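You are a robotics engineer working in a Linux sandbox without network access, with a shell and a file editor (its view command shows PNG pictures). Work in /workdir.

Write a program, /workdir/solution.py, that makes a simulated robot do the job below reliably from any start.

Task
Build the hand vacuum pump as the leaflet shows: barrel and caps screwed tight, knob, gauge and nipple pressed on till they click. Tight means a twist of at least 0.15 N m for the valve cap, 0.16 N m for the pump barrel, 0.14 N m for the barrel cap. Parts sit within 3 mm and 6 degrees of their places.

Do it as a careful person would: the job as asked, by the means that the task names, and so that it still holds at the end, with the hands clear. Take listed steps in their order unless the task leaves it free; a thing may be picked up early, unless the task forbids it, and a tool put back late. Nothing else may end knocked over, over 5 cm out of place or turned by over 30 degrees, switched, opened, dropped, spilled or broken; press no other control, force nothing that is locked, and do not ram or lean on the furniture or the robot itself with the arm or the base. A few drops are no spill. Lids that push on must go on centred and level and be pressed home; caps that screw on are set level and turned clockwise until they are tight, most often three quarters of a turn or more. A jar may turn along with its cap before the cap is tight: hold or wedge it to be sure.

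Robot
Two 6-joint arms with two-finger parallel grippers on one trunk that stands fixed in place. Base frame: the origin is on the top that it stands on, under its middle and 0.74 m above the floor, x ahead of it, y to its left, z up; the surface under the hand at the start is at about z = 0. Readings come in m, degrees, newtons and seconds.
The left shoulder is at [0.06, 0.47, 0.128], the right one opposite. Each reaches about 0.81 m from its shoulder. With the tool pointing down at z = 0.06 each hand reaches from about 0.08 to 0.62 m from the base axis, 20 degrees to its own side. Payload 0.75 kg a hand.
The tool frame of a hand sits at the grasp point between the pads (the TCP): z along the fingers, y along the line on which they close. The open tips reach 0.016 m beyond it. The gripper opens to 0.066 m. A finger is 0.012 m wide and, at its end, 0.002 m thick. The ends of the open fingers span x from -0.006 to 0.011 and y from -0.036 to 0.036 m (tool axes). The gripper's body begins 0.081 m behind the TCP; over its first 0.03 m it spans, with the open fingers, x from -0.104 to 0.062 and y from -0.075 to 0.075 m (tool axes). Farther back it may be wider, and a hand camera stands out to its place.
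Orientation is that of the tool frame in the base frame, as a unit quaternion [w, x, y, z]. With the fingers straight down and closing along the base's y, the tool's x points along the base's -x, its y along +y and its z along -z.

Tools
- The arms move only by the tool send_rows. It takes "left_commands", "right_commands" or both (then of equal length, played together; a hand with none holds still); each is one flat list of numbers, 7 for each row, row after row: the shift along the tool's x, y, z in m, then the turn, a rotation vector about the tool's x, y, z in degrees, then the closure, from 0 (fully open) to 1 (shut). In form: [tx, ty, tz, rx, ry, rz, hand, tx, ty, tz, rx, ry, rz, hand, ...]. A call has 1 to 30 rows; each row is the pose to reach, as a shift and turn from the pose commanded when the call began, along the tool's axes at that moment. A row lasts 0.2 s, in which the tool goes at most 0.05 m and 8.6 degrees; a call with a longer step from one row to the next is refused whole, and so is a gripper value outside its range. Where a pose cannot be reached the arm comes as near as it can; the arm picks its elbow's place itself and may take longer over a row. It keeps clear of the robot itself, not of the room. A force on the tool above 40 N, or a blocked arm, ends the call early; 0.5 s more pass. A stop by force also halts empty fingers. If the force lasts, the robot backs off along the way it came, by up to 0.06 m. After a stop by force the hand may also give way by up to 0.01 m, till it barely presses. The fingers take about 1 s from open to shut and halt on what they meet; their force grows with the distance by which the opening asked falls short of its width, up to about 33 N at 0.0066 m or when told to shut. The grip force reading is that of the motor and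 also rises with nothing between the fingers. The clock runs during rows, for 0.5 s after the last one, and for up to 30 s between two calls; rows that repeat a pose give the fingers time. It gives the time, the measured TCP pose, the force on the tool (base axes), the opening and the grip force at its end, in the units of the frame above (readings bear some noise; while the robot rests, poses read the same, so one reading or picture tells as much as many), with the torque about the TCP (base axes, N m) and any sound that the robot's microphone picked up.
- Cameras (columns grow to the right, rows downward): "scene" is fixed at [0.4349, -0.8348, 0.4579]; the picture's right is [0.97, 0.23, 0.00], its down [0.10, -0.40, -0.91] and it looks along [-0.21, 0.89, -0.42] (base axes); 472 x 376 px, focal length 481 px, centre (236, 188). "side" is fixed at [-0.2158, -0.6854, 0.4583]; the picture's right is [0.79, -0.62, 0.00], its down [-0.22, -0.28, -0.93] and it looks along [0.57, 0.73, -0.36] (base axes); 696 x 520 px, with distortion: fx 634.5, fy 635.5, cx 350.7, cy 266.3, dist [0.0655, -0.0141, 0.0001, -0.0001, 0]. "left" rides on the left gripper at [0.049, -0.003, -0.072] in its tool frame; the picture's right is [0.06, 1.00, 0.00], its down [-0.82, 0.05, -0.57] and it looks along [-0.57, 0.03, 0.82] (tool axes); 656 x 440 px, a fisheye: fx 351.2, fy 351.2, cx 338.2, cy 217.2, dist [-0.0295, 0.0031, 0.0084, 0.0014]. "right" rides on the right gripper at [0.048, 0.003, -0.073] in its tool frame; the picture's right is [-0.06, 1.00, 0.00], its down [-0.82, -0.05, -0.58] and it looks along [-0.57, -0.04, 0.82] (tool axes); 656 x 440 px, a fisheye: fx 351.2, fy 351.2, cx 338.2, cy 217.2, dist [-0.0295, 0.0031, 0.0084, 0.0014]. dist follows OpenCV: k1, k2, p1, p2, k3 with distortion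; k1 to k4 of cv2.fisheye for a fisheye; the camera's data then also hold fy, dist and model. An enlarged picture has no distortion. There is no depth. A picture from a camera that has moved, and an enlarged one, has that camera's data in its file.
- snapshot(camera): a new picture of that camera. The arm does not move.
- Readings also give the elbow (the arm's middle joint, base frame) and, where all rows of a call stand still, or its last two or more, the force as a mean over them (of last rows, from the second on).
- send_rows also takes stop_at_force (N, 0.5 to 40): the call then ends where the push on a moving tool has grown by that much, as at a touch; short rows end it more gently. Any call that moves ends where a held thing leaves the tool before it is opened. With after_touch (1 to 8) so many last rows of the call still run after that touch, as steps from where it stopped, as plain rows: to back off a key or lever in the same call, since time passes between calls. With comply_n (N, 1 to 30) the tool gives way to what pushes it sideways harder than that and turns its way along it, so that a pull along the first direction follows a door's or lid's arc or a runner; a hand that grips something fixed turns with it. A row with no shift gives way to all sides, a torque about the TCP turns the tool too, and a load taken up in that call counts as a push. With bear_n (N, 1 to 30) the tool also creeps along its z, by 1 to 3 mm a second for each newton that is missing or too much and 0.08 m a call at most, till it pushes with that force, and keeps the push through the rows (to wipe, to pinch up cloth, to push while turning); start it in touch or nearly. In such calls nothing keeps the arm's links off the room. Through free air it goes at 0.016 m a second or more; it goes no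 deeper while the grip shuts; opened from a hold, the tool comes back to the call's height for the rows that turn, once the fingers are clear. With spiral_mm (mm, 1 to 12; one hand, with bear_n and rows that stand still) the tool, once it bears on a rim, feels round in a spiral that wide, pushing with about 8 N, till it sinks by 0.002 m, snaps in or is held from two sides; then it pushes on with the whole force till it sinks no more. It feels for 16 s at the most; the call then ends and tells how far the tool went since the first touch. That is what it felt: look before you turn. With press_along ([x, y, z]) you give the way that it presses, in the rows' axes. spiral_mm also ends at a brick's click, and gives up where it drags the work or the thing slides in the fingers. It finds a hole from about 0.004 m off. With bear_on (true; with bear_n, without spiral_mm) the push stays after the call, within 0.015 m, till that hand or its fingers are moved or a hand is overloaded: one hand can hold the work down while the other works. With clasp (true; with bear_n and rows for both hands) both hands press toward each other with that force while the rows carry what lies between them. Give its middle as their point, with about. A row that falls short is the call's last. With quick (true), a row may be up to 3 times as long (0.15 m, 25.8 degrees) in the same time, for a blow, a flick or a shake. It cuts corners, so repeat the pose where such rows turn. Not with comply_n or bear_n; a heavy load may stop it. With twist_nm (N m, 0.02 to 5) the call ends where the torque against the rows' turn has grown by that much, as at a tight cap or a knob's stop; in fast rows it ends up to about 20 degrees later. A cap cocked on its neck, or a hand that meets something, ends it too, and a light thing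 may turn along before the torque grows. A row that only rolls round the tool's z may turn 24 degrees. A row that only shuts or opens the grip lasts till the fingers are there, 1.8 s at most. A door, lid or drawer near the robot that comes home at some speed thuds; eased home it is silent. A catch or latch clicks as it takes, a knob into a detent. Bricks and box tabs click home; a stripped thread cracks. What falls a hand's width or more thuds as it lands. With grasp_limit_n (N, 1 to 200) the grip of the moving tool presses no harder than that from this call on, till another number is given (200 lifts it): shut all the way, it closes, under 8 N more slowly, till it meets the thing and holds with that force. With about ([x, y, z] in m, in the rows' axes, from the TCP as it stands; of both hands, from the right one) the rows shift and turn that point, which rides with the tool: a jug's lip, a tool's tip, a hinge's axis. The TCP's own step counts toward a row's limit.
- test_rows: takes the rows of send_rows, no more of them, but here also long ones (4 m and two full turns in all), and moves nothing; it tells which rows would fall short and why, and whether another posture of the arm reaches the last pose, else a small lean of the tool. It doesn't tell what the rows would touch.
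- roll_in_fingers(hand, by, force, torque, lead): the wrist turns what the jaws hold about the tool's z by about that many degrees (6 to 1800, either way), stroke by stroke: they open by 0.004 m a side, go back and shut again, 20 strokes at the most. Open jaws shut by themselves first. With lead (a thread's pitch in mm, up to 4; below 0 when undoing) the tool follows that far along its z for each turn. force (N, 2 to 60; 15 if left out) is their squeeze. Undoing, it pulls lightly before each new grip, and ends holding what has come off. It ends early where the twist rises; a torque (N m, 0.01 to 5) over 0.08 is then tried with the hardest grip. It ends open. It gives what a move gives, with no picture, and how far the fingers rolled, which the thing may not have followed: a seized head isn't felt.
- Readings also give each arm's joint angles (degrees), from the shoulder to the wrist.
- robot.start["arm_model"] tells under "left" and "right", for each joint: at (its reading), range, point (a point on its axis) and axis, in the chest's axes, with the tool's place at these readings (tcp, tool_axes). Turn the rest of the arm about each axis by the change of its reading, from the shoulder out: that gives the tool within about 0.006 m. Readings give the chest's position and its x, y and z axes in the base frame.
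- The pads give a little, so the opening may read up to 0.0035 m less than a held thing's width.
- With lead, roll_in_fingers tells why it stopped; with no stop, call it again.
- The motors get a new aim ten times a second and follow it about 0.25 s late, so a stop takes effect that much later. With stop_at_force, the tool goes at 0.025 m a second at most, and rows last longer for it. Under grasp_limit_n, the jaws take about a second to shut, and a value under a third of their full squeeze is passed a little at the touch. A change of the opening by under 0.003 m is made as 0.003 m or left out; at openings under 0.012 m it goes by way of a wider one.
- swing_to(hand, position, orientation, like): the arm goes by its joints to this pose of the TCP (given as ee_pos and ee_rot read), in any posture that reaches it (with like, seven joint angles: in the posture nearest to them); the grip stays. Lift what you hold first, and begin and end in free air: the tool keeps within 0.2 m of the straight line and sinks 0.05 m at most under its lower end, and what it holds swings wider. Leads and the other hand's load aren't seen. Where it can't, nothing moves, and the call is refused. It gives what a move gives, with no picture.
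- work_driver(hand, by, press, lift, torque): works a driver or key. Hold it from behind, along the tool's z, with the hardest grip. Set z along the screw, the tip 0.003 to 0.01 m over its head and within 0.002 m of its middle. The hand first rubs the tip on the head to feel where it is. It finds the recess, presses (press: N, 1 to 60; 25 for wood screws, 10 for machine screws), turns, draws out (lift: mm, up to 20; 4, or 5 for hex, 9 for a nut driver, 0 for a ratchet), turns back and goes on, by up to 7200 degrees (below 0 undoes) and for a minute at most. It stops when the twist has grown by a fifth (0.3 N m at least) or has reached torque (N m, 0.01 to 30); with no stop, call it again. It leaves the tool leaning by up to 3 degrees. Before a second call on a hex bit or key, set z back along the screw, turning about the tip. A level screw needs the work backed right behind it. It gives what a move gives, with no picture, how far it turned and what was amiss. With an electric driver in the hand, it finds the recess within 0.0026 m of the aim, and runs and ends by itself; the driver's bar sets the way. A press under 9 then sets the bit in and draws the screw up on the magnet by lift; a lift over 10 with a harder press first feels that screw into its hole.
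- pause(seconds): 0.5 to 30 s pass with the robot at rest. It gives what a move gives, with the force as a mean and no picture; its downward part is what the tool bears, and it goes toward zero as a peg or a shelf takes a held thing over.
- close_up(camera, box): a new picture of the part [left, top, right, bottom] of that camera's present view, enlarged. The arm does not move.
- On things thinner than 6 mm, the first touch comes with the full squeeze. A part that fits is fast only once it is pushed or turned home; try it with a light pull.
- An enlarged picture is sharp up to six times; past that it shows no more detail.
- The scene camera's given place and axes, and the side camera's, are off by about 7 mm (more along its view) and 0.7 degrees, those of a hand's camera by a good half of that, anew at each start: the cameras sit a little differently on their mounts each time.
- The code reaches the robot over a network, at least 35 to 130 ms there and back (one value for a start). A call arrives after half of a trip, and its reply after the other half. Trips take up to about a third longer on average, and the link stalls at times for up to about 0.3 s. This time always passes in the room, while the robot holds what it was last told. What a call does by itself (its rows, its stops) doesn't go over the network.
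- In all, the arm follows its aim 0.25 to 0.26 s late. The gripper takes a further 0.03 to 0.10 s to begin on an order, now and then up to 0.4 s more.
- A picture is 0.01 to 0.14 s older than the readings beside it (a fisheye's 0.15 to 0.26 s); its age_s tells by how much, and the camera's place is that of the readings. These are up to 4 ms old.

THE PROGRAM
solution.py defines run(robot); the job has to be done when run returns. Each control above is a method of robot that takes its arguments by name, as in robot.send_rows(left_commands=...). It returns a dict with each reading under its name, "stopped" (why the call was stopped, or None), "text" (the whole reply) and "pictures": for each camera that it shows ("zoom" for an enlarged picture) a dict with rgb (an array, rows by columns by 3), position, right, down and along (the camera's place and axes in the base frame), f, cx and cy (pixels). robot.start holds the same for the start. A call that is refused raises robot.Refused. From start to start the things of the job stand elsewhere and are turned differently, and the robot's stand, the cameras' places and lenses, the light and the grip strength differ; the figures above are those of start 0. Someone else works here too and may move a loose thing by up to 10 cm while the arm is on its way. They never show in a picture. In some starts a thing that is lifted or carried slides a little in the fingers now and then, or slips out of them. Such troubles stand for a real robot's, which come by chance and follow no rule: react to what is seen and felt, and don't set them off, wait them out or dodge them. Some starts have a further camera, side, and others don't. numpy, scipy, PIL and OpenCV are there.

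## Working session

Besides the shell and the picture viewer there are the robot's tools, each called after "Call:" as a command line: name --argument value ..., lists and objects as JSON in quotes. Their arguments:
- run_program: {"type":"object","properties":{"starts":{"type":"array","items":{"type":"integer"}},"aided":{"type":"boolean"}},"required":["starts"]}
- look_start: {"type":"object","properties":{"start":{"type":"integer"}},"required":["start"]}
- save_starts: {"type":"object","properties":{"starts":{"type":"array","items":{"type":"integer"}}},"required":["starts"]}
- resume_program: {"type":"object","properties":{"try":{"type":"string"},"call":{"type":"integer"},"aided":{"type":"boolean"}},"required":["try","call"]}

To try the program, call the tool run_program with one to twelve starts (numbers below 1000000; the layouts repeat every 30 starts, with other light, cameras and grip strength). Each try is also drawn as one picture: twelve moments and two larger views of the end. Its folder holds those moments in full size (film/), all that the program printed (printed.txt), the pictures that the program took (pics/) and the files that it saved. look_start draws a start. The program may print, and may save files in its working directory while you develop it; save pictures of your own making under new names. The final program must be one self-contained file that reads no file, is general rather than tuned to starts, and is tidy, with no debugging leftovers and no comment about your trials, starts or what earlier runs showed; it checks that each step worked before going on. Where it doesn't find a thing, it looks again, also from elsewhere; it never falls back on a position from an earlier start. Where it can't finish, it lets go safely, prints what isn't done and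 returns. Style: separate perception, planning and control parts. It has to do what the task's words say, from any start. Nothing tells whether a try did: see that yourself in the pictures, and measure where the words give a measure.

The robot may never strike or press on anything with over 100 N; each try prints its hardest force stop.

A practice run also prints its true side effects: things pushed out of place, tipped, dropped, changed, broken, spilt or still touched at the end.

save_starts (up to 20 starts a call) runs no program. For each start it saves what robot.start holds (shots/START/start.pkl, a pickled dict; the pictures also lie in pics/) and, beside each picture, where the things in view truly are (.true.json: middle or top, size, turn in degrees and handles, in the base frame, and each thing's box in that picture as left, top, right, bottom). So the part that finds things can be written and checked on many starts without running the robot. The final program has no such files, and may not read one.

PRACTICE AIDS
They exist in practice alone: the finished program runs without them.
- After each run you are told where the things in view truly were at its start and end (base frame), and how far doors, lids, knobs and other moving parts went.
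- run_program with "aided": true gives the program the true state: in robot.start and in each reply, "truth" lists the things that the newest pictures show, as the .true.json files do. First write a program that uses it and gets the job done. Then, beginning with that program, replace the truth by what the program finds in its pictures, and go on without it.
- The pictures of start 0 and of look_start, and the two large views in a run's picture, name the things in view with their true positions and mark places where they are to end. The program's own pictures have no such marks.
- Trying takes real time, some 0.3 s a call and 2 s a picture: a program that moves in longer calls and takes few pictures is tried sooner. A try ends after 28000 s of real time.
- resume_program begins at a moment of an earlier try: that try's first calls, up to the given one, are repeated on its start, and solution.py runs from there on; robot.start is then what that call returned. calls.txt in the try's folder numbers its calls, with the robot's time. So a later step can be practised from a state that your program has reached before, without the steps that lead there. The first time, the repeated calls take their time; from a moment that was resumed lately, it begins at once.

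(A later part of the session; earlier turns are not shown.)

View /workdir/dev/img/a.png

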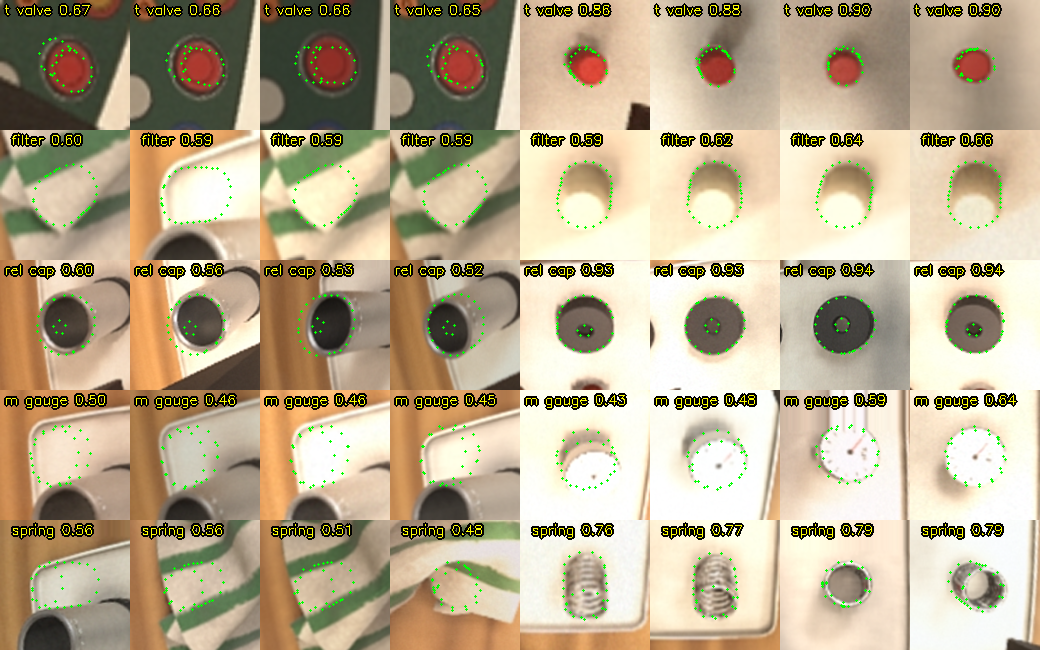

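```bash
cd /workdir; ls; wc -l src/* dev/*.py; cat src/a_geometry.py src/b_shapes.py
```

```text
dev
pics
runs
shots
solution.py
src
start0
    97 src/a_geometry.py
   272 src/b_shapes.py
   106 src/c_robot.py
   301 src/d_perception.py
    84 src/e_planning.py
   102 src/f_control.py
    74 src/g_job.py
    16 dev/a1.py
    15 dev/a2.py
    14 dev/a3.py
    32 dev/an.py
    15 dev/b1.py
    41 dev/b2.py
    21 dev/b3.py
    55 dev/b4.py
    41 dev/b5.py
    12 dev/b6.py
    40 dev/b7.py
    14 dev/b8.py
    17 dev/b9.py
    10 dev/build.py
    23 dev/c1.py
    33 dev/c2.py
    17 dev/e1.py
    36 dev/e2.py
    19 dev/e3.py
    40 dev/e4.py
    40 dev/exp_base.py
    45 dev/harness.py
    15 dev/k1.py
    13 dev/k2.py
    24 dev/kin.py
    13 dev/load.py
    17 dev/montage.py
     9 dev/plot.py
     9 dev/r1.py
    12 dev/r2.py
    19 dev/t1.py
     6 dev/t2.py
    18 dev/t3.py
    31 dev/t4.py
    16 dev/t5.py
    13 dev/t6.py
    17 dev/t7.py
    16 dev/truth.py
   172 dev/vis0.py
    14 dev/x1.py
    12 dev/x2.py
    15 dev/x3.py
    21 dev/x4.py
    26 dev/x5.py
    19 dev/x6.py
    21 dev/x7.py
    18 dev/x8.py
   152 dev/x_base.py
     1 dev/x_model10.py
  2351 total
"""Builds the hand vacuum pump of the leaflet with two arms and their hand cameras.

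Perception fits the outlines of the known parts to the pictures and calibrates both arms on the
pump's foot.  Planning chooses arms, grasps and collision-free routes.  Control moves the soft,
rubbing joints precisely.  The job at the end of the file ties these together, step by step.
Lengths are in metres and angles in radians unless a name or comment says otherwise.
"""
import functools
import itertools
from dataclasses import dataclass, field

import cv2
import numpy as np
from numpy.linalg import inv, norm
from scipy.spatial import ConvexHull
from scipy.spatial.transform import Rotation

MM = 0.001
DEG = np.pi / 180
UP = np.array([0.0, 0.0, 1.0])
SIDES = ("left", "right")


class Trouble(Exception):
    """A step that could not be done."""


# ======================================================================================
# Geometry
# ======================================================================================

def rotation(vector):
    return Rotation.from_rotvec(vector).as_matrix()


def rotation_vector(matrix):
    return Rotation.from_matrix(matrix).as_rotvec()


def pose(position=(0, 0, 0), axes=np.eye(3)):
    result = np.eye(4)
    result[:3, :3], result[:3, 3] = axes, position
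    return result


def motion(six):
    """The pose of a shift and a rotation vector."""
    return pose(six[:3], rotation(six[3:]))


def motion_vector(transform):
    return np.r_[transform[:3, 3], rotation_vector(transform[:3, :3])]


def raised(transform, height):
    return pose(UP * height) @ transform


def between(first, last, share):
    return first @ motion(motion_vector(inv(first) @ last) * share)


def apply(transform, points):
    return np.asarray(points) @ transform[:3, :3].T + transform[:3, 3]


def adjoint(transform):
    """Carries small motions from the transform's own frame into its parent frame."""
    axes, position = transform[:3, :3], transform[:3, 3]
    return np.block([[axes, np.cross(position, axes.T).T], [np.zeros((3, 3)), axes]])


def orthonormal(matrix):
    left, _, right = np.linalg.svd(matrix)
    return left @ right


def unit(vectors):
    return vectors / np.maximum(norm(vectors, axis=-1, keepdims=True), 1e-12)


def heading(angle):
    return np.stack([np.cos(angle), np.sin(angle), np.zeros_like(angle)], -1)


def wrapped(angle):
    return (angle + np.pi) % (2 * np.pi) - np.pi


def tilt_of(transform):
    return np.arccos(np.clip(transform[2, 2], -1, 1))


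def ramp(values, zero, one):
    return np.clip((values - zero) / (one - zero), 0, 1)


# ======================================================================================
# The pump: shapes of its parts and the leaflet's steps
# ======================================================================================

@dataclass
class Marks:
    """Points on a shape: outline points, with the ways along and out, or spots of colour."""
    points: np.ndarray
    along: np.ndarray
    outward: np.ndarray
    colour: np.ndarray

    @classmethod
    def of(cls, points, along, outward, colour):
        points, along, outward = np.broadcast_arrays(points, along, outward)
        return cls(points, along, outward, np.broadcast_to(colour, len(points)))

    @classmethod
    def join(cls, many):
        return cls(*map(np.concatenate, zip(*(vars(marks).values() for marks in many))))

    def __len__(self):
        return len(self.points)

    def __getitem__(self, chosen):
        return Marks(*(array[chosen] for array in vars(self).values()))

    def moved(self, transform):
        turn = transform[:3, :3].T
        return Marks(apply(transform, self.points), self.along @ turn, self.outward @ turn, self.colour)

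    def thinned(self, count):
        return self[np.linspace(0, len(self) - 1, min(count, len(self))).astype(int)]


def spokes(radius, spacing=1.2 * MM):
    count = max(16, int(2 * np.pi * radius / spacing))
    return heading(np.linspace(0, 2 * np.pi, count, endpoint=False))


def circle(centre, radius, colour):
    out = spokes(radius)
    return Marks.of(centre + out * radius, np.cross(UP, out), out, colour)


def line(start, end, outward, colour, spacing=1.2 * MM):
    count = max(1, int(norm(end - start) / spacing))
    shares = (np.arange(count)[:, None] + 0.5) / count
    return Marks.of(start + shares * (end - start), unit(end - start), outward, colour)


class Lathe:
    """A round body.  Its profile runs in mm from the bottom's middle, out and up, to the top's
    middle, as (radius, height); a colour named among the corners holds from there on."""

    def __init__(self, *profile):
        corners, self.colours, colour = [(0, 0)], [], None
        for entry in profile:
            if isinstance(entry, str):
                colour = entry
            else:
                corners.append(entry)
                self.colours.append(colour)
        self.radii, self.heights = np.array(corners, float).T * MM
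        self.normals = unit(np.stack([np.diff(self.heights), -np.diff(self.radii)], 1))
        self.radius, self.height = self.radii.max(), self.heights.max()

    def hides(self, points, eye):
        """Which of the points lie behind this body, as seen from the eye."""
        skin = 0.2 * MM
        walls = np.diff(self.heights) > 1e-6
        low, high = self.heights[:-1][walls], self.heights[1:][walls]
        slope = np.diff(self.radii)[walls] / (high - low)
        ray = eye - points
        rise = np.where(abs(ray[:, 2:]) < 1e-9, 1e-9, ray[:, 2:])
        enter, leave = np.sort([(low + skin - points[:, 2:]) / rise,
                                (high - skin - points[:, 2:]) / rise], axis=0).clip(0, 1)
        radius, growth = self.radii[:-1][walls] - skin + slope * (points[:, 2:] - low), slope * rise
        a = (ray[:, :2] ** 2).sum(1, keepdims=True) - growth ** 2
        b = (points[:, :2] * ray[:, :2]).sum(1, keepdims=True) - radius * growth
        c = (points[:, :2] ** 2).sum(1, keepdims=True) - radius ** 2
        deepest = np.clip(-b / np.where(abs(a) < 1e-12, 1e-12, a), enter, leave)
        inside = np.min([a * t * t + 2 * b * t + c for t in (enter, leave, deepest)], axis=0) < 0
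        return (inside & (leave > enter)).any(1)

    def faces(self, band, out, points, eye):
        """How squarely a band of the profile faces the eye at these points."""
        return (unit(eye - points) * (out * self.normals[band, 0] + UP * self.normals[band, 1])).sum(1)

    def outline(self, eye):
        """The silhouette and the borders between colours that the eye sees."""
        found = []
        for band in range(1, len(self.normals)):
            radius, height = self.radii[band], self.heights[band]
            before, after = self.normals[band - 1], self.normals[band]
            ring = circle(UP * height, radius, self.colours[band])
            out = ring.outward
            sees_before, sees_after = (self.faces(k, out, ring.points, eye) > 0 for k in (band - 1, band))
            if before[0] * after[1] > before[1] * after[0]:
                mean = before + after
                found.append(Marks(ring.points, ring.along, out * mean[0] + UP * mean[1],
                                   np.where(sees_after, self.colours[band], self.colours[band - 1])
                                   )[sees_before != sees_after])
            if self.colours[band] != self.colours[band - 1]:
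                found.append(Marks.of(ring.points, ring.along, UP * before[0] - out * before[1],
                                      self.colours[band - 1])[sees_before & sees_after])
            if after[0] > 1e-3:
                grazing = (radius - after[1] * (eye[2] - height) / after[0]) / max(norm(eye[:2]), 1e-9)
                for side in (1, -1) if abs(grazing) < 1 else ():
                    out = heading(np.arctan2(eye[1], eye[0]) + side * np.arccos(grazing))
                    found.append(line(out * radius + UP * height,
                                      out * self.radii[band + 1] + UP * self.heights[band + 1],
                                      out * after[0] + UP * after[1], self.colours[band]))
        marks = Marks.join(found)
        return marks[~self.hides(marks.points, eye)]

    def spots(self, eye):
        """Spots spread over the surface that the eye sees well."""
        found = []
        for band, colour in enumerate(self.colours):
            ends = np.stack([self.radii, self.heights], 1)[band:band + 2]
            count = round(norm(ends[1] - ends[0]) / (2.5 * MM))
            for share in (np.arange(count) + 0.5) / max(count, 1) if colour != "hollow" else ():
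                radius, height = ends[0] + share * (ends[1] - ends[0])
                out = spokes(radius, 2.5 * MM)
                points = out * radius + UP * height
                found.append(Marks.of(points, out, out, colour)[self.faces(band, out, points, eye) > 0.45])
        marks = Marks.join(found)
        return marks[~self.hides(marks.points, eye)]


@dataclass(frozen=True, eq=False)
class Part:
    name: str
    shape: Lathe
    grip_width: float
    grip_height: float          # of the fingertips over the part's bottom


def valve(name, colour):
    return Part(name, Lathe(colour, (5.75, 0), (7.29, 2.26), (7.29, 12.1), "black", (7.29, 14.2), colour,
                            (7.29, 23.55), (5.92, 25.6), (0, 25.6)), 14.6 * MM, 16.5 * MM)


INLET_VALVE = valve("inlet valve", "red")
OUTLET_VALVE = valve("outlet valve", "blue")
VALVE_CAP = Part("valve cap", Lathe(
    "hollow", (12.5, 0), "brass", (15.98, 0), (15.98, 23.5), (15.66, 23.6), (15.66, 27.06), (12.76, 29.4),
    (0, 29.4)), 32 * MM, 10 * MM)
FILTER = Part("air filter", Lathe(
    "cream", (9.7, 0), (11.8, 1.9), (11.8, 22), (8.8, 25.8), (0, 25.8)), 23.6 * MM, 13 * MM)
SPRING = Part("piston spring", Lathe(
    "hollow", (13, 0), "coil", (14.8, 0), (15.5, 0.7), (15.5, 41.3), (14.8, 42), (13, 42), "hollow",
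    (0, 42)), 31 * MM, 14 * MM)
BARREL = Part("pump barrel", Lathe(
    "hollow", (17.5, 0), "black", (23.3, 0), (23.3, 17.5), (21.11, 17.5), "steel", (21.11, 89.4),
    (20.3, 90.2), (16.93, 90.2), "hollow", (0, 90.2)), 42.2 * MM, 50 * MM)
PISTON = Part("piston", Lathe(
    "black", (15.56, 0), (16.56, 1), (16.56, 6.05), "orange", (16.56, 9.3), "black", (16.56, 14.2),
    (5.96, 14.2), "steel", (5.96, 60.2), (4.47, 60.2), (4.47, 72.1), (3.47, 73.3), (0, 73.3)),
    11.9 * MM, 39 * MM)
BARREL_CAP = Part("barrel cap", Lathe(
    "hollow", (22, 0), "black", (25.8, 0), (25.8, 13), (25.3, 13.1), (25.3, 18.4), (24.3, 19.4), (6.2, 19.4),
    "hollow", (0, 19.4)), 51.6 * MM, 5 * MM)
KNOB = Part("pump knob", Lathe(
    "hollow", (4.8, 0), "red", (11.53, 0), (12.13, 0.6), (12.13, 13.7), (20.24, 17.8), (20.24, 28),
    (12.86, 34.3), (0, 34.3)), 40.5 * MM, 10 * MM)
NIPPLE = Part("hose nipple", Lathe(
    "hollow", (4.3, 0), "orange", (11.13, 0), (11.13, 18), (3.9, 21.7), (4.1, 23.2), (4.1, 31), (3.3, 35),
    (0, 35)), 22.3 * MM, 6 * MM)
GAUGE = Part("vacuum gauge", Lathe(
    "hollow", (4.3, 0), "brass", (10.44, 0), (11.04, 0.6), (11.04, 15.5), "steel", (18.7, 15.5), (20, 15.9),
    (20, 28.15), (18.22, 29.4), "white", (0, 29.4)), 40 * MM, 9 * MM)

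TRAY_FLOOR = 4 * MM
PLATE = np.array([98.0, 58.8, 18.0]) * MM       # half length, half width and height
IN_PORT, OUT_PORT, MIDDLE, NIPPLE_SPIGOT, GAUGE_SPIGOT = np.array(
    [(-68.1, 23, 0), (68.1, 23, 0), (0, 19, 0), (-38.85, -36.92, 0), (38.85, -36.92, 0)]) * MM


@dataclass(frozen=True, eq=False)
class Step:
    """Heights are those of the part's bottom over the table, on the axis of its site."""
    part: Part
    site: np.ndarray
    fastening: str              # "set", "push", "screw" or "click"
    clear: float                # over the highest thing at the site
    rim: float                  # where it catches if it is off centre
    rest: float                 # where it rests before it is fastened
    home: float


def step(part, site, fastening, *heights):
    return Step(part, site, fastening, *np.array(heights) * MM)


STEPS = (
    step(INLET_VALVE, IN_PORT, "set", 31.5, 31.5, 18, 18),
    step(OUTLET_VALVE, OUT_PORT, "set", 31.5, 31.5, 18, 18),
    step(VALVE_CAP, IN_PORT, "screw", 43.6, 31.3, 27.8, 20),
    step(VALVE_CAP, OUT_PORT, "screw", 43.6, 31.3, 27.8, 20),
    step(FILTER, MIDDLE, "set", 33.7, 33.7, 23.7, 23.7),
    step(SPRING, MIDDLE, "set", 49.5, 49.5, 34, 34),
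    step(BARREL, MIDDLE, "screw", 76, 33.6, 24, 18),
    step(PISTON, MIDDLE, "push", 108.2, 108.2, 76, 76),
    step(BARREL_CAP, MIDDLE, "screw", 149.3, 107, 102.3, 96),
    step(KNOB, MIDDLE, "click", 149.3, 149.3, 139.5, 136),
    step(NIPPLE, NIPPLE_SPIGOT, "click", 35.7, 35.7, 25, 24),
    step(GAUGE, GAUGE_SPIGOT, "click", 35.7, 35.7, 25, 24),
)


@dataclass(eq=False)
class Body:
    """A round body somewhere."""
    shape: Lathe
    pose: np.ndarray

    def outline(self, eye):
        return self.shape.outline(apply(inv(self.pose), eye)).moved(self.pose)

    def hides(self, points, eye):
        back = inv(self.pose)
        return self.shape.hides(apply(back, points), apply(back, eye))


def boss(site, radius, height, bore):
    return Body(Lathe("brass", (radius, 0), (radius, height - 0.9), (radius - 0.9, height), (bore, height),
                      "hollow", (0, height)), pose(site + UP * PLATE[2]))


class Foot:
    """The green plate with its brass bosses, and the parts that stand firmly on it."""
    RING, NUT, NUT_HEIGHT, FILLET = 21 * MM, 7.7 * MM, 6.25 * MM, 5 * MM
    RINGS = ((IN_PORT, "red"), (OUT_PORT, "blue"))

    def __init__(self):
        spigot = Lathe("brass", (4, 0), (4, 10.25), (2.8, 11.45), (0, 11.45))
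        self.bodies = [boss(IN_PORT, 11.46, 13.5, 8.9), boss(OUT_PORT, 11.46, 13.5, 8.9),
                       boss(MIDDLE, 16.42, 15.65, 13.24),
                       *(Body(spigot, pose(site + UP * (PLATE[2] + self.NUT_HEIGHT)))
                         for site in (NIPPLE_SPIGOT, GAUGE_SPIGOT))]
        self.loose_bodies = []

    def plate_outline(self, eye):
        """The rounded top edges that the eye looks over; the sides that face it fade into their shadows."""
        for out in heading(np.arange(4) * np.pi / 2):
            along = np.cross(UP, out)
            reach, length = abs(out) @ PLATE, abs(along) @ PLATE - 6 * MM
            axis = out * (reach - self.FILLET) + UP * (PLATE[2] - self.FILLET)
            sight = np.array([(eye - axis) @ out, (eye - axis) @ UP])
            angle = np.arctan2(sight[1], sight[0]) - np.arccos(min(1, self.FILLET / norm(sight)))
            normal = out * np.cos(angle) + UP * np.sin(angle)
            middle = axis + normal * self.FILLET
            if angle > 0:
                yield line(middle - along * length, middle + along * length, normal, "green", 2 * MM)

    def nut_outline(self, site, eye):
        for out in heading(np.arange(6) * np.pi / 3):
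            middle, half = site + out * self.NUT + UP * PLATE[2], np.cross(UP, out) * self.NUT * 0.46
            if (eye - middle) @ out < 0:
                middle = middle + UP * self.NUT_HEIGHT
            yield line(middle - half, middle + half, out, "brass")

    def hides(self, points, eye):
        return np.any([body.hides(points, eye) for body in self.bodies + self.loose_bodies], axis=0)

    def outline(self, eye):
        marks = Marks.join([*self.plate_outline(eye), *self.nut_outline(NIPPLE_SPIGOT, eye),
                            *self.nut_outline(GAUGE_SPIGOT, eye), *(body.outline(eye) for body in self.bodies),
                            *(circle(site + UP * PLATE[2], self.RING, colour) for site, colour in self.RINGS)])
        return marks[~self.hides(marks.points, eye)]
```

```bash
cd /workdir; cat src/c_robot.py src/d_perception.py
```

```text
# ======================================================================================
# The robot: its arms' kinematics and its hands' shape
# ======================================================================================

FULL_OPENING = 66 * MM
POINTING_DOWN = np.diag([-1.0, 1.0, -1.0])


def hand_axes(azimuth, pitch):
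    """Fingers that close level and point down, leaning by the pitch toward the azimuth."""
    angles = np.stack(np.broadcast_arrays(azimuth, -np.asarray(pitch)), -1)
    return Rotation.from_euler("ZY", angles).as_matrix() @ POINTING_DOWN


def azimuth_of(tool):
    return np.arctan2(-tool[0, 1], tool[1, 1])


def pitch_of(tool):
    return np.arctan2(-tool[2, 0], -tool[2, 2])


def fingertip_drop(pitch):
    """How far the fingers' lowest corner lies under the TCP."""
    return 16 * MM * np.cos(pitch) + max(11 * MM * np.sin(pitch), -6 * MM * np.sin(pitch))


class Chain:
    """An arm's joints: waist, shoulder, elbow, forearm roll, wrist and roll.  All zero is stretched ahead."""
    AXES = np.eye(3)[[2, 1, 1, 0, 1, 0]]
    STRETCHED = np.array([[0.0, 0, 1], [0, 1, 0], [-1, 0, 0]])
    LOWEST = np.array([-170, -150, 24, -110, 22, -168]) * DEG
    HIGHEST = np.array([170, -12, 150, 110, 120, 168]) * DEG

    def __init__(self, start, side):
        model = start["arm_model"][side]
        joints = np.array([model["point"][1], model["point"][3], model["point"][5], model["tcp"]])
        self.shoulder = joints[0] + start["chest position"]
        self.upper_arm, self.forearm, self.hand = norm(np.diff(joints, axis=0), axis=1)

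    def forward(self, joints):
        """The tool's pose, and how it shifts and turns with each joint."""
        axes, point, hinges, points = np.eye(3), self.shoulder, [], []
        for angle, axis, link in zip(joints, self.AXES, (0, self.upper_arm, 0, self.forearm, 0, self.hand)):
            hinges.append(axes @ axis)
            points.append(point)
            axes = axes @ rotation(axis * angle)
            point = point + axes[:, 0] * link
        return pose(point, axes @ self.STRETCHED), np.hstack([np.cross(hinges, point - np.array(points)), hinges]).T

    def joints(self, tools):
        """The joint angles for tool poses; out of reach, the elbow's angle is zero."""
        wrist = tools[..., :3, 3] - self.hand * tools[..., :3, 2] - self.shoulder
        waist, span = np.arctan2(wrist[..., 1], wrist[..., 0]), norm(wrist, axis=-1)
        elbow = np.arccos(np.clip((span ** 2 - self.upper_arm ** 2 - self.forearm ** 2)
                                  / (2 * self.upper_arm * self.forearm), -1, 1))
        shoulder = -np.arcsin(wrist[..., 2] / span) - np.arctan2(
            self.forearm * np.sin(elbow), self.upper_arm + self.forearm * np.cos(elbow))
        forearm = Rotation.from_euler("ZY", np.stack([waist, shoulder + elbow], -1)).as_matrix()
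        rest = np.swapaxes(forearm, -1, -2) @ tools[..., :3, :3] @ self.STRETCHED.T
        return np.stack([waist, shoulder, elbow, np.arctan2(rest[..., 1, 0], -rest[..., 2, 0]),
                         np.arccos(np.clip(rest[..., 0, 0], -1, 1)),
                         np.arctan2(rest[..., 0, 1], rest[..., 0, 2])], -1)

    def leeway(self, tools):
        """How far the joint nearest to its limit is from it; below zero where a pose can't be taken."""
        joints = self.joints(tools)
        return np.minimum(joints - self.LOWEST, self.HIGHEST - joints).min(-1)

    def bearing(self, points):
        offsets = np.asarray(points) - self.shoulder
        return np.arctan2(offsets[..., 1], offsets[..., 0])


def finger_section(depth):
    """A finger's least x, greatest x and thickness, at a depth behind its tip."""
    knuckle = 7 * MM * (depth > 72 * MM)
    return -6 * MM - 0.1 * depth, 11 * MM + 0.1 * depth + knuckle, 3 * MM + 0.45 * depth


def hand_hides(points, eye, opening):
    """Which points lie behind the fingers, as seen from the hand's camera (all in the tool frame)."""
    rays = points - eye
    reach = np.minimum(1, 0.13 / norm(rays, axis=-1))
    hidden = np.zeros(points.shape[:-1], bool)
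    for share in np.linspace(0.1, 1, 40):
        x, y, z = np.moveaxis(eye + rays * (reach * share)[..., None], -1, 0)
        least, greatest, thickness = finger_section(16 * MM - z)
        beside = abs(y) - opening / 2
        hidden |= ((z < 18 * MM) & (x > least - 2 * MM) & (x < greatest + 2 * MM)
                   & (beside > -0.5 * MM) & (beside < thickness + 2 * MM))
    return hidden


def hand_points(opening):
    """Points on the outside of the fingers, the gripper's body and the camera, in the tool frame."""
    points = []
    for depth in np.linspace(0, 97 * MM, 11):
        least, greatest, thickness = finger_section(depth)
        points += [(x, side * (opening / 2 + y), 16 * MM - depth) for side in (-1, 1)
                   for x in np.linspace(least, greatest, 3) for y in (0, thickness)]
    xs, ys = np.linspace(-104, 62, 9) * MM, np.linspace(-75, 75, 9) * MM
    for z in np.linspace(-81, -161, 5) * MM:
        points += [(x, y, z) for x in xs for y in ys if z > -0.09 or x in xs[[0, -1]] or y in ys[[0, -1]]]
    camera = np.array([49, 0, -72]) * MM
    return np.vstack([points, camera + 18 * MM * np.vstack([np.eye(3), -np.eye(3), [[0.7, 0, 0.7]]])])
# ======================================================================================
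# Perception
# ======================================================================================

# Ranges of tint (green to purple), warmth (blue to orange) and brightness.
COLOURS = {
    "green": ((-1, -0.06), (-0.2, 0.13), (0, 255)),
    "red": ((0.15, 1), (0.1, 1), (0, 255)),
    "blue": ((-0.04, 1), (-1, -0.07), (0, 255)),
    "brass": ((-0.25, -0.03), (0.27, 1), (0, 255)),
    "orange": ((0.03, 0.15), (0.33, 1), (0, 255)),
    "cream": ((-0.07, -0.01), (0, 0.18), (90, 255)),
    "steel": ((-0.03, 0.03), (-0.04, 0.15), (70, 255)),
    "coil": ((-0.03, 0.03), (-0.04, 0.15), (40, 210)),
    "white": ((-0.03, 0.02), (-0.05, 0.1), (160, 255)),
    "black": ((-0.04, 0.04), (-0.05, 0.15), (0, 105)),
}
VIVID = {"green", "red", "blue", "brass"}


def likeness(colour, rgb):
    """How much picture values look like a named colour, from 0 to 1."""
    red, green, blue = np.moveaxis(rgb, -1, 0)
    total = red + green + blue
    traits = (red - 2 * green + blue) / (total + 24), (red - blue) / (total + 24), total / 3
    result = 1
    for trait, (least, most), fade in zip(traits, COLOURS[colour], (0.05, 0.07, 40)):
        result = result * ramp(np.minimum(trait - least, most - trait), -fade, 0)
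    return result


def sample(image, pixels):
    values = cv2.remap(image, pixels.reshape(-1, pixels.shape[-2], 2).astype(np.float32), None, cv2.INTER_LINEAR)
    return values.reshape(pixels.shape[:-1] + image.shape[2:])


class View:
    """A picture of a hand's camera.  The calibration gives it the poses of its tool and its camera."""

    def __init__(self, picture, side, joints, read_tool, opening):
        self.rgb = picture["rgb"].astype(np.float32)
        self.side, self.joints, self.opening = side, joints, opening
        axes = orthonormal(np.array([picture["right"], picture["down"], picture["along"]]).T)
        self.mount = inv(read_tool) @ pose(picture["position"], axes)
        self.focus = np.array([picture["f"], picture.get("fy", picture["f"])])
        self.centre = np.array([picture["cx"], picture["cy"]]) - 0.5
        self.size = np.array(self.rgb.shape[1::-1])
        self.fisheye = np.r_[1, picture["dist"]] if picture.get("model") == "fisheye" else None
        self.tool = self.camera = None

    @property
    def eye(self):
        return self.camera[:3, 3]

    def pixels(self, points):
        local = apply(inv(self.camera), points)
        if self.fisheye is None:
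            return local[..., :2] / np.maximum(local[..., 2:], 1e-4) * self.focus + self.centre
        aside = np.maximum(norm(local[..., :2], axis=-1, keepdims=True), 1e-9)
        angle = np.minimum(np.arctan2(aside, local[..., 2:]), 1.4)
        return local[..., :2] / aside * angle * np.polyval(self.fisheye[::-1], angle ** 2) * self.focus + self.centre

    def shows(self, points, blockers=()):
        """Which points are in the picture and behind neither the fingers nor one of the blockers."""
        pixels, back = self.pixels(points), inv(self.tool)
        shown = ((pixels > 3) & (pixels < self.size - 4)).all(-1)
        shown[shown] = ~hand_hides(apply(back, points[shown]), apply(back, self.eye), self.opening)
        for blocker in blockers:
            shown[shown] = ~blocker.hides(points[shown], self.eye)
        return shown

    def crossings(self, marks):
        """The pixels of outline points, and the outward ways across the outline in the picture."""
        pixels = self.pixels(marks.points)
        across = unit(self.pixels(marks.points + 1e-4 * marks.along) - pixels)[:, ::-1] * [1, -1]
        outward = self.pixels(marks.points + 1e-4 * marks.outward) - pixels
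        return pixels, across * np.where((outward * across).sum(1, keepdims=True) < 0, -1, 1)

    def edges_across(self, pixels, across, colours, reach):
        """The offsets and strengths of the edges within reach of each point, on its way across."""
        grain = max(1.0, reach / 10)
        offsets = np.arange(-np.ceil(reach / grain) - 3, np.ceil(reach / grain) + 3.1, 0.5) * grain
        path = pixels[:, None] + offsets[:, None] * across[:, None]
        aside = (across[:, ::-1] * [grain, -grain])[:, None]
        rgb = sum(sample(self.rgb, path + k * aside) for k in (-1, 0, 1)) / 3
        light = (rgb / 255) ** 2.2
        change = norm(light[:, 7:-3] - light[:, 3:-7], axis=2)
        before, peak, after = change[:, :-2], change[:, 1:-1], change[:, 2:]
        inside, outside = rgb[:, 2:-10], rgb[:, 10:-2]
        contrast = norm(rgb[:, 8:-4] - rgb[:, 4:-8], axis=2)
        strength = contrast / (contrast + 8 + 0.1 * (inside + outside).mean(2))
        for colour in VIVID.intersection(colours):
            own = colours == colour
            strength[own] *= likeness(colour, inside[own]) * (1 - 0.9 * likeness(colour, outside[own]))
        is_edge = (peak >= before) & (peak > after)
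        refined = grain / 4 * (before - after) / np.minimum(before - 2 * peak + after, -1e-9)
        return offsets[6:-6] + refined * is_edge, strength ** 2 * is_edge


@dataclass
class Fit:
    pose: np.ndarray
    information: np.ndarray     # about small motions in the fitted thing's own frame
    support: float              # the share of its visible outline that has an edge under it
    length: int                 # the number of outline points in view


def fit_outline(view, thing, guess, prior, reaches, blockers=()):
    """Moves a thing from a guessed pose till its outline lies on the picture's edges.
    The prior is the guess's covariance; the edges are sought within ever shorter reaches."""
    fitted, stiffness = guess, inv(prior)
    for reach in reaches:
        marks = thing.outline(apply(inv(fitted), view.eye))
        marks = marks[view.shows(apply(fitted, marks.points), blockers)].thinned(600)
        if len(marks) < 12:
            return Fit(guess, stiffness, 0.0, 0)
        placed = marks.moved(fitted)
        pixels, across = view.crossings(placed)
        slopes = np.stack([((view.pixels(placed.points + 1e-5 * axis) - pixels) * across).sum(1) / 1e-5
                           for axis in fitted[:3, :3].T], 1)
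        slopes = np.hstack([slopes, np.cross(marks.points, slopes)])
        reach = max(2.5, reach * view.focus[0] / np.median(norm(placed.points - view.eye, axis=1)))
        offsets, strengths = view.edges_across(pixels, across, marks.colour, reach)
        so_far, change = motion_vector(inv(guess) @ fitted), np.zeros(6)
        for spread in np.geomspace(reach / 2, reach / 4, 5):
            weights = strengths * np.exp(-0.5 * ((offsets - (slopes @ change)[:, None]) / spread) ** 2)
            total = weights.sum(1)
            wanted, trust = (weights * offsets).sum(1) / (total + 1e-9), total / (total + 0.05)
            weighted = slopes.T * trust / (2 * spread) ** 2
            information = weighted @ slopes + stiffness
            change = np.linalg.solve(information, weighted @ wanted - stiffness @ so_far)
        fitted = fitted @ motion(change)
    trace('fit', view=view, pixels=view.pixels(apply(fitted, marks.points)), trust=trust, colour=marks.colour)  #DEV
    return Fit(fitted, information, trust.mean(), len(marks))


def spread_of(shifts, turns):
    """A covariance from spreads in mm and in degrees."""
    return np.diag(np.r_[np.broadcast_to(shifts, 3) * MM, np.broadcast_to(turns, 3) * DEG] ** 2)


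class Ground:
    """A view, carried onto a level plane under its camera."""

    def __init__(self, view, height, cell):
        self.view, self.height, self.cell = view, height, cell
        reach = 1.5 * (view.eye[2] - height)
        self.origin = view.eye[:2] - reach
        steps = np.arange(0, 2 * reach, cell)
        x, y = np.meshgrid(self.origin[0] + steps, self.origin[1] + steps)
        self.points = np.stack([x, y, np.full_like(x, height)], -1)
        self.pixels = view.pixels(self.points)
        every = max(1, round(4 * MM / cell))
        shown = view.shows(self.points[::every, ::every]).astype(np.float32)
        self.shown = cv2.resize(shown, x.shape, interpolation=cv2.INTER_NEAREST)
        self.rgb, self.colours = sample(view.rgb, self.pixels), {}

    def colour(self, name):
        if name not in self.colours:
            self.colours[name] = likeness(name, self.rgb) * self.shown
        return self.colours[name]

    def grain(self):
        """The edges' doubled directions in the picture, of length 1 where they are clear, and what is shown."""
        light = np.log(cv2.GaussianBlur(self.view.rgb, (0, 0), 0.7) + 20)
        dx, dy = cv2.Sobel(light, -1, 1, 0) / 8, cv2.Sobel(light, -1, 0, 1) / 8
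        xx, xy, yy = (cv2.GaussianBlur(product.sum(2), (0, 0), 0.8) for product in (dx * dx, dx * dy, dy * dy))
        doubled = sample(np.stack([xx - yy, 2 * xy], -1) / (xx + yy + 0.03 ** 2)[..., None], self.pixels)
        return np.dstack([doubled, np.ones_like(self.shown)]) * self.shown[..., None]

    def cells(self, points, shifts):
        """The cells behind points, for each of some level shifts of theirs."""
        eye = self.view.eye
        scale = ((eye[2] - self.height) / (eye[2] - points[:, 2]))[:, None, None]
        return ((points[:, None, :2] - eye[:2] + shifts) * scale + eye[:2] - self.origin) / self.cell

    def scores(self, shape, place, shifts):
        """How well the picture shows a round body at each of some level shifts from a place."""
        eye = apply(inv(place), self.view.eye)
        outline, spots = appearance(shape, round(np.arccos(eye[2] / norm(eye)) / (4 * DEG)))
        facing = place @ pose(axes=rotation(UP * np.arctan2(eye[1], eye[0])))
        outline, spots = outline.moved(facing), spots.moved(facing)
        x, y = self.view.crossings(outline)[1].T
        grain = sample(self.grain, self.cells(outline.points, shifts))
        shown = grain[..., 2].mean(0)
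        edges = ((x * x - y * y) @ grain[..., 0] + 2 * x * y @ grain[..., 1]) / len(outline)
        cells = self.cells(spots.points, shifts)
        colours = sum(sample(self.colour(name), cells[spots.colour == name]).sum(0)
                      for name in set(spots.colour)) / len(spots)
        return edges * np.minimum(1, colours / (shown + 1e-6) / 0.8) / np.maximum(shown, 0.85) * (shown > 0.7)


@functools.cache
def appearance(shape, slant):
    """A few outline points and spots of a body seen from afar, at a slant given in steps of 4 degrees."""
    eye = 0.28 * np.array([np.sin(slant * 4 * DEG), 0, np.cos(slant * 4 * DEG)])
    return shape.outline(eye).thinned(56), shape.spots(eye).thinned(24)


def search_body(ground, shape, stances, tile=48 * MM):
    """The best places for a round body on the ground, in any of the stances, as scores and poses."""
    steps = np.arange(-tile / 2, tile / 2, 1.5 * MM)
    shifts = np.stack(np.meshgrid(steps, steps), -1).reshape(-1, 2)
    every = round(tile / ground.cell)
    worthwhile = cv2.blur(ground.shown, (every, every))[::every, ::every] > 0.1
    found = []
    for middle in ground.points[::every, ::every][worthwhile]:
        if not on_worktop(middle, tile / 2) or norm(middle[:2] - ground.view.eye[:2]) > 1.15 * ground.view.eye[2]:
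            continue
        for stance in stances:
            scores = ground.scores(shape, pose(middle) @ stance, shifts)
            found.append((scores.max(), pose(middle + [*shifts[scores.argmax()], 0]) @ stance))
    return sorted(found, key=lambda entry: -entry[0])


def on_worktop(point, margin=0.0):
    return 0.05 - margin < point[0] < 0.56 + margin and abs(point[1]) < 0.58 + margin


def search_foot(view):
    """Rough poses of the foot, by its green plate and its two rings, the likelier one first."""
    ground = Ground(view, PLATE[2], 4 * MM)
    green, rings = ground.colour("green"), ground.colour("red") - ground.colour("blue")
    x, y = np.meshgrid(*[np.arange(-33, 34) * ground.cell] * 2)
    best = []
    for yaw in np.arange(0, 360, 5) * DEG:
        local = np.stack([x, y, 0 * x], -1) @ rotation(UP * yaw)
        beyond = (abs(local) - PLATE)[..., :2].max(-1)
        on_in, on_out = (norm(local - site, axis=-1) < Foot.RING for site, _ in Foot.RINGS)
        plate, border = (beyond < 0) & ~on_in & ~on_out, (beyond > 0) & (beyond < 16 * MM)
        score = (cv2.filter2D(green, -1, 1.5 * plate - border, borderType=cv2.BORDER_CONSTANT)
                 - cv2.filter2D(ground.shown, -1, 0.5 * plate, borderType=cv2.BORDER_CONSTANT)
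                 + cv2.filter2D(rings, -1, 3.0 * on_in - 3.0 * on_out, borderType=cv2.BORDER_CONSTANT))
        cell = np.unravel_index(score.argmax(), score.shape)
        best.append((score[cell] / plate.sum(), yaw, ground.points[cell] * [1, 1, 0]))
    score, yaw, position = max(best, key=lambda entry: entry[0])
    note('search_foot', view.side, round(float(score), 2), position, yaw / DEG)  #DEV
    return [pose(position, rotation(UP * angle)) for angle in (yaw, yaw + np.pi)] if score > 0.3 else []


class Calibration:
    """A Kalman filter over each arm's joint offsets, each camera's place on its hand, and the foot's pose."""
    JOINTS = {"left": slice(0, 6), "right": slice(12, 18)}
    MOUNT = {"left": slice(6, 12), "right": slice(18, 24)}
    FOOT = slice(24, 27)

    def __init__(self, chains):
        self.chains = chains
        arm = np.r_[np.array([0.7, 0.7, 0.9, 2.2, 2.2, 2.2]) * DEG, [3.5 * MM] * 3, [0.35 * DEG] * 3]
        self.state, self.covariance = np.zeros(27), np.diag(np.r_[arm, arm, 1, 1, 1] ** 2)

    def offsets(self, side):
        return self.state[self.JOINTS[side]]

    @property
    def foot(self):
        x, y, yaw = self.state[self.FOOT]
        return pose((x, y, 0), rotation(UP * yaw))

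    def place(self, view):
        view.tool = self.chains[view.side].forward(view.joints + self.offsets(view.side))[0]
        view.camera = view.tool @ motion(self.state[self.MOUNT[view.side]]) @ view.mount
        return view

    def loosen_foot(self, shift, turn):
        self.covariance[self.FOOT, self.FOOT] += np.diag([shift, shift, turn]) ** 2

    def sensitivity(self, view):
        """How the foot seems to move, in its own frame, with each error of the state."""
        tool, jacobian = self.chains[view.side].forward(view.joints + self.offsets(view.side))
        back, result = inv(self.foot), np.zeros((6, len(self.state)))
        result[:, self.JOINTS[view.side]] = -adjoint(back @ pose(tool[:3, 3])) @ jacobian
        result[:, self.MOUNT[view.side]] = -adjoint(back @ tool)
        result[np.ix_([0, 1, 5], range(24, 27))] = back[:3, :3]
        return result

    def doubt(self, view):
        """The covariance of where the foot will appear in this view."""
        sensitivity = self.sensitivity(view)
        return sensitivity @ self.covariance @ sensitivity.T

    def update(self, view, fit):
        """Takes in a fit of the foot.  One that is far from what was expected tells that the foot has moved."""
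        seen, noise = inv(view.camera) @ fit.pose, inv(fit.information) + spread_of(0.3, 0.17)
        miss = motion_vector(inv(self.foot) @ fit.pose)
        surprise = miss @ np.linalg.solve(self.doubt(view) + noise, miss)
        note('foot', view.side, 'support %.2f n %d' % (fit.support, fit.length), 'miss', miss[:3] / MM, miss[3:] / DEG, 'surprise %.0f' % surprise)  #DEV
        if surprise > 40:
            self.loosen_foot(2 * norm(miss[:2]), 2 * abs(miss[5]))
            self.state[self.FOOT] += [*(fit.pose - self.foot)[:2, 3], miss[5]]
        for joints in self.JOINTS.values():
            self.covariance[joints, joints] += np.eye(6) * (0.02 * DEG) ** 2
        before = self.state.copy()
        for _ in range(4):
            sensitivity = self.sensitivity(view)
            miss = motion_vector(inv(self.foot) @ self.place(view).camera @ seen)
            gain = self.covariance @ sensitivity.T @ inv(self.doubt(view) + noise)
            self.state = before + gain @ (miss + sensitivity @ (self.state - before))
        self.covariance = self.covariance - gain @ sensitivity @ self.covariance
        self.place(view)
```

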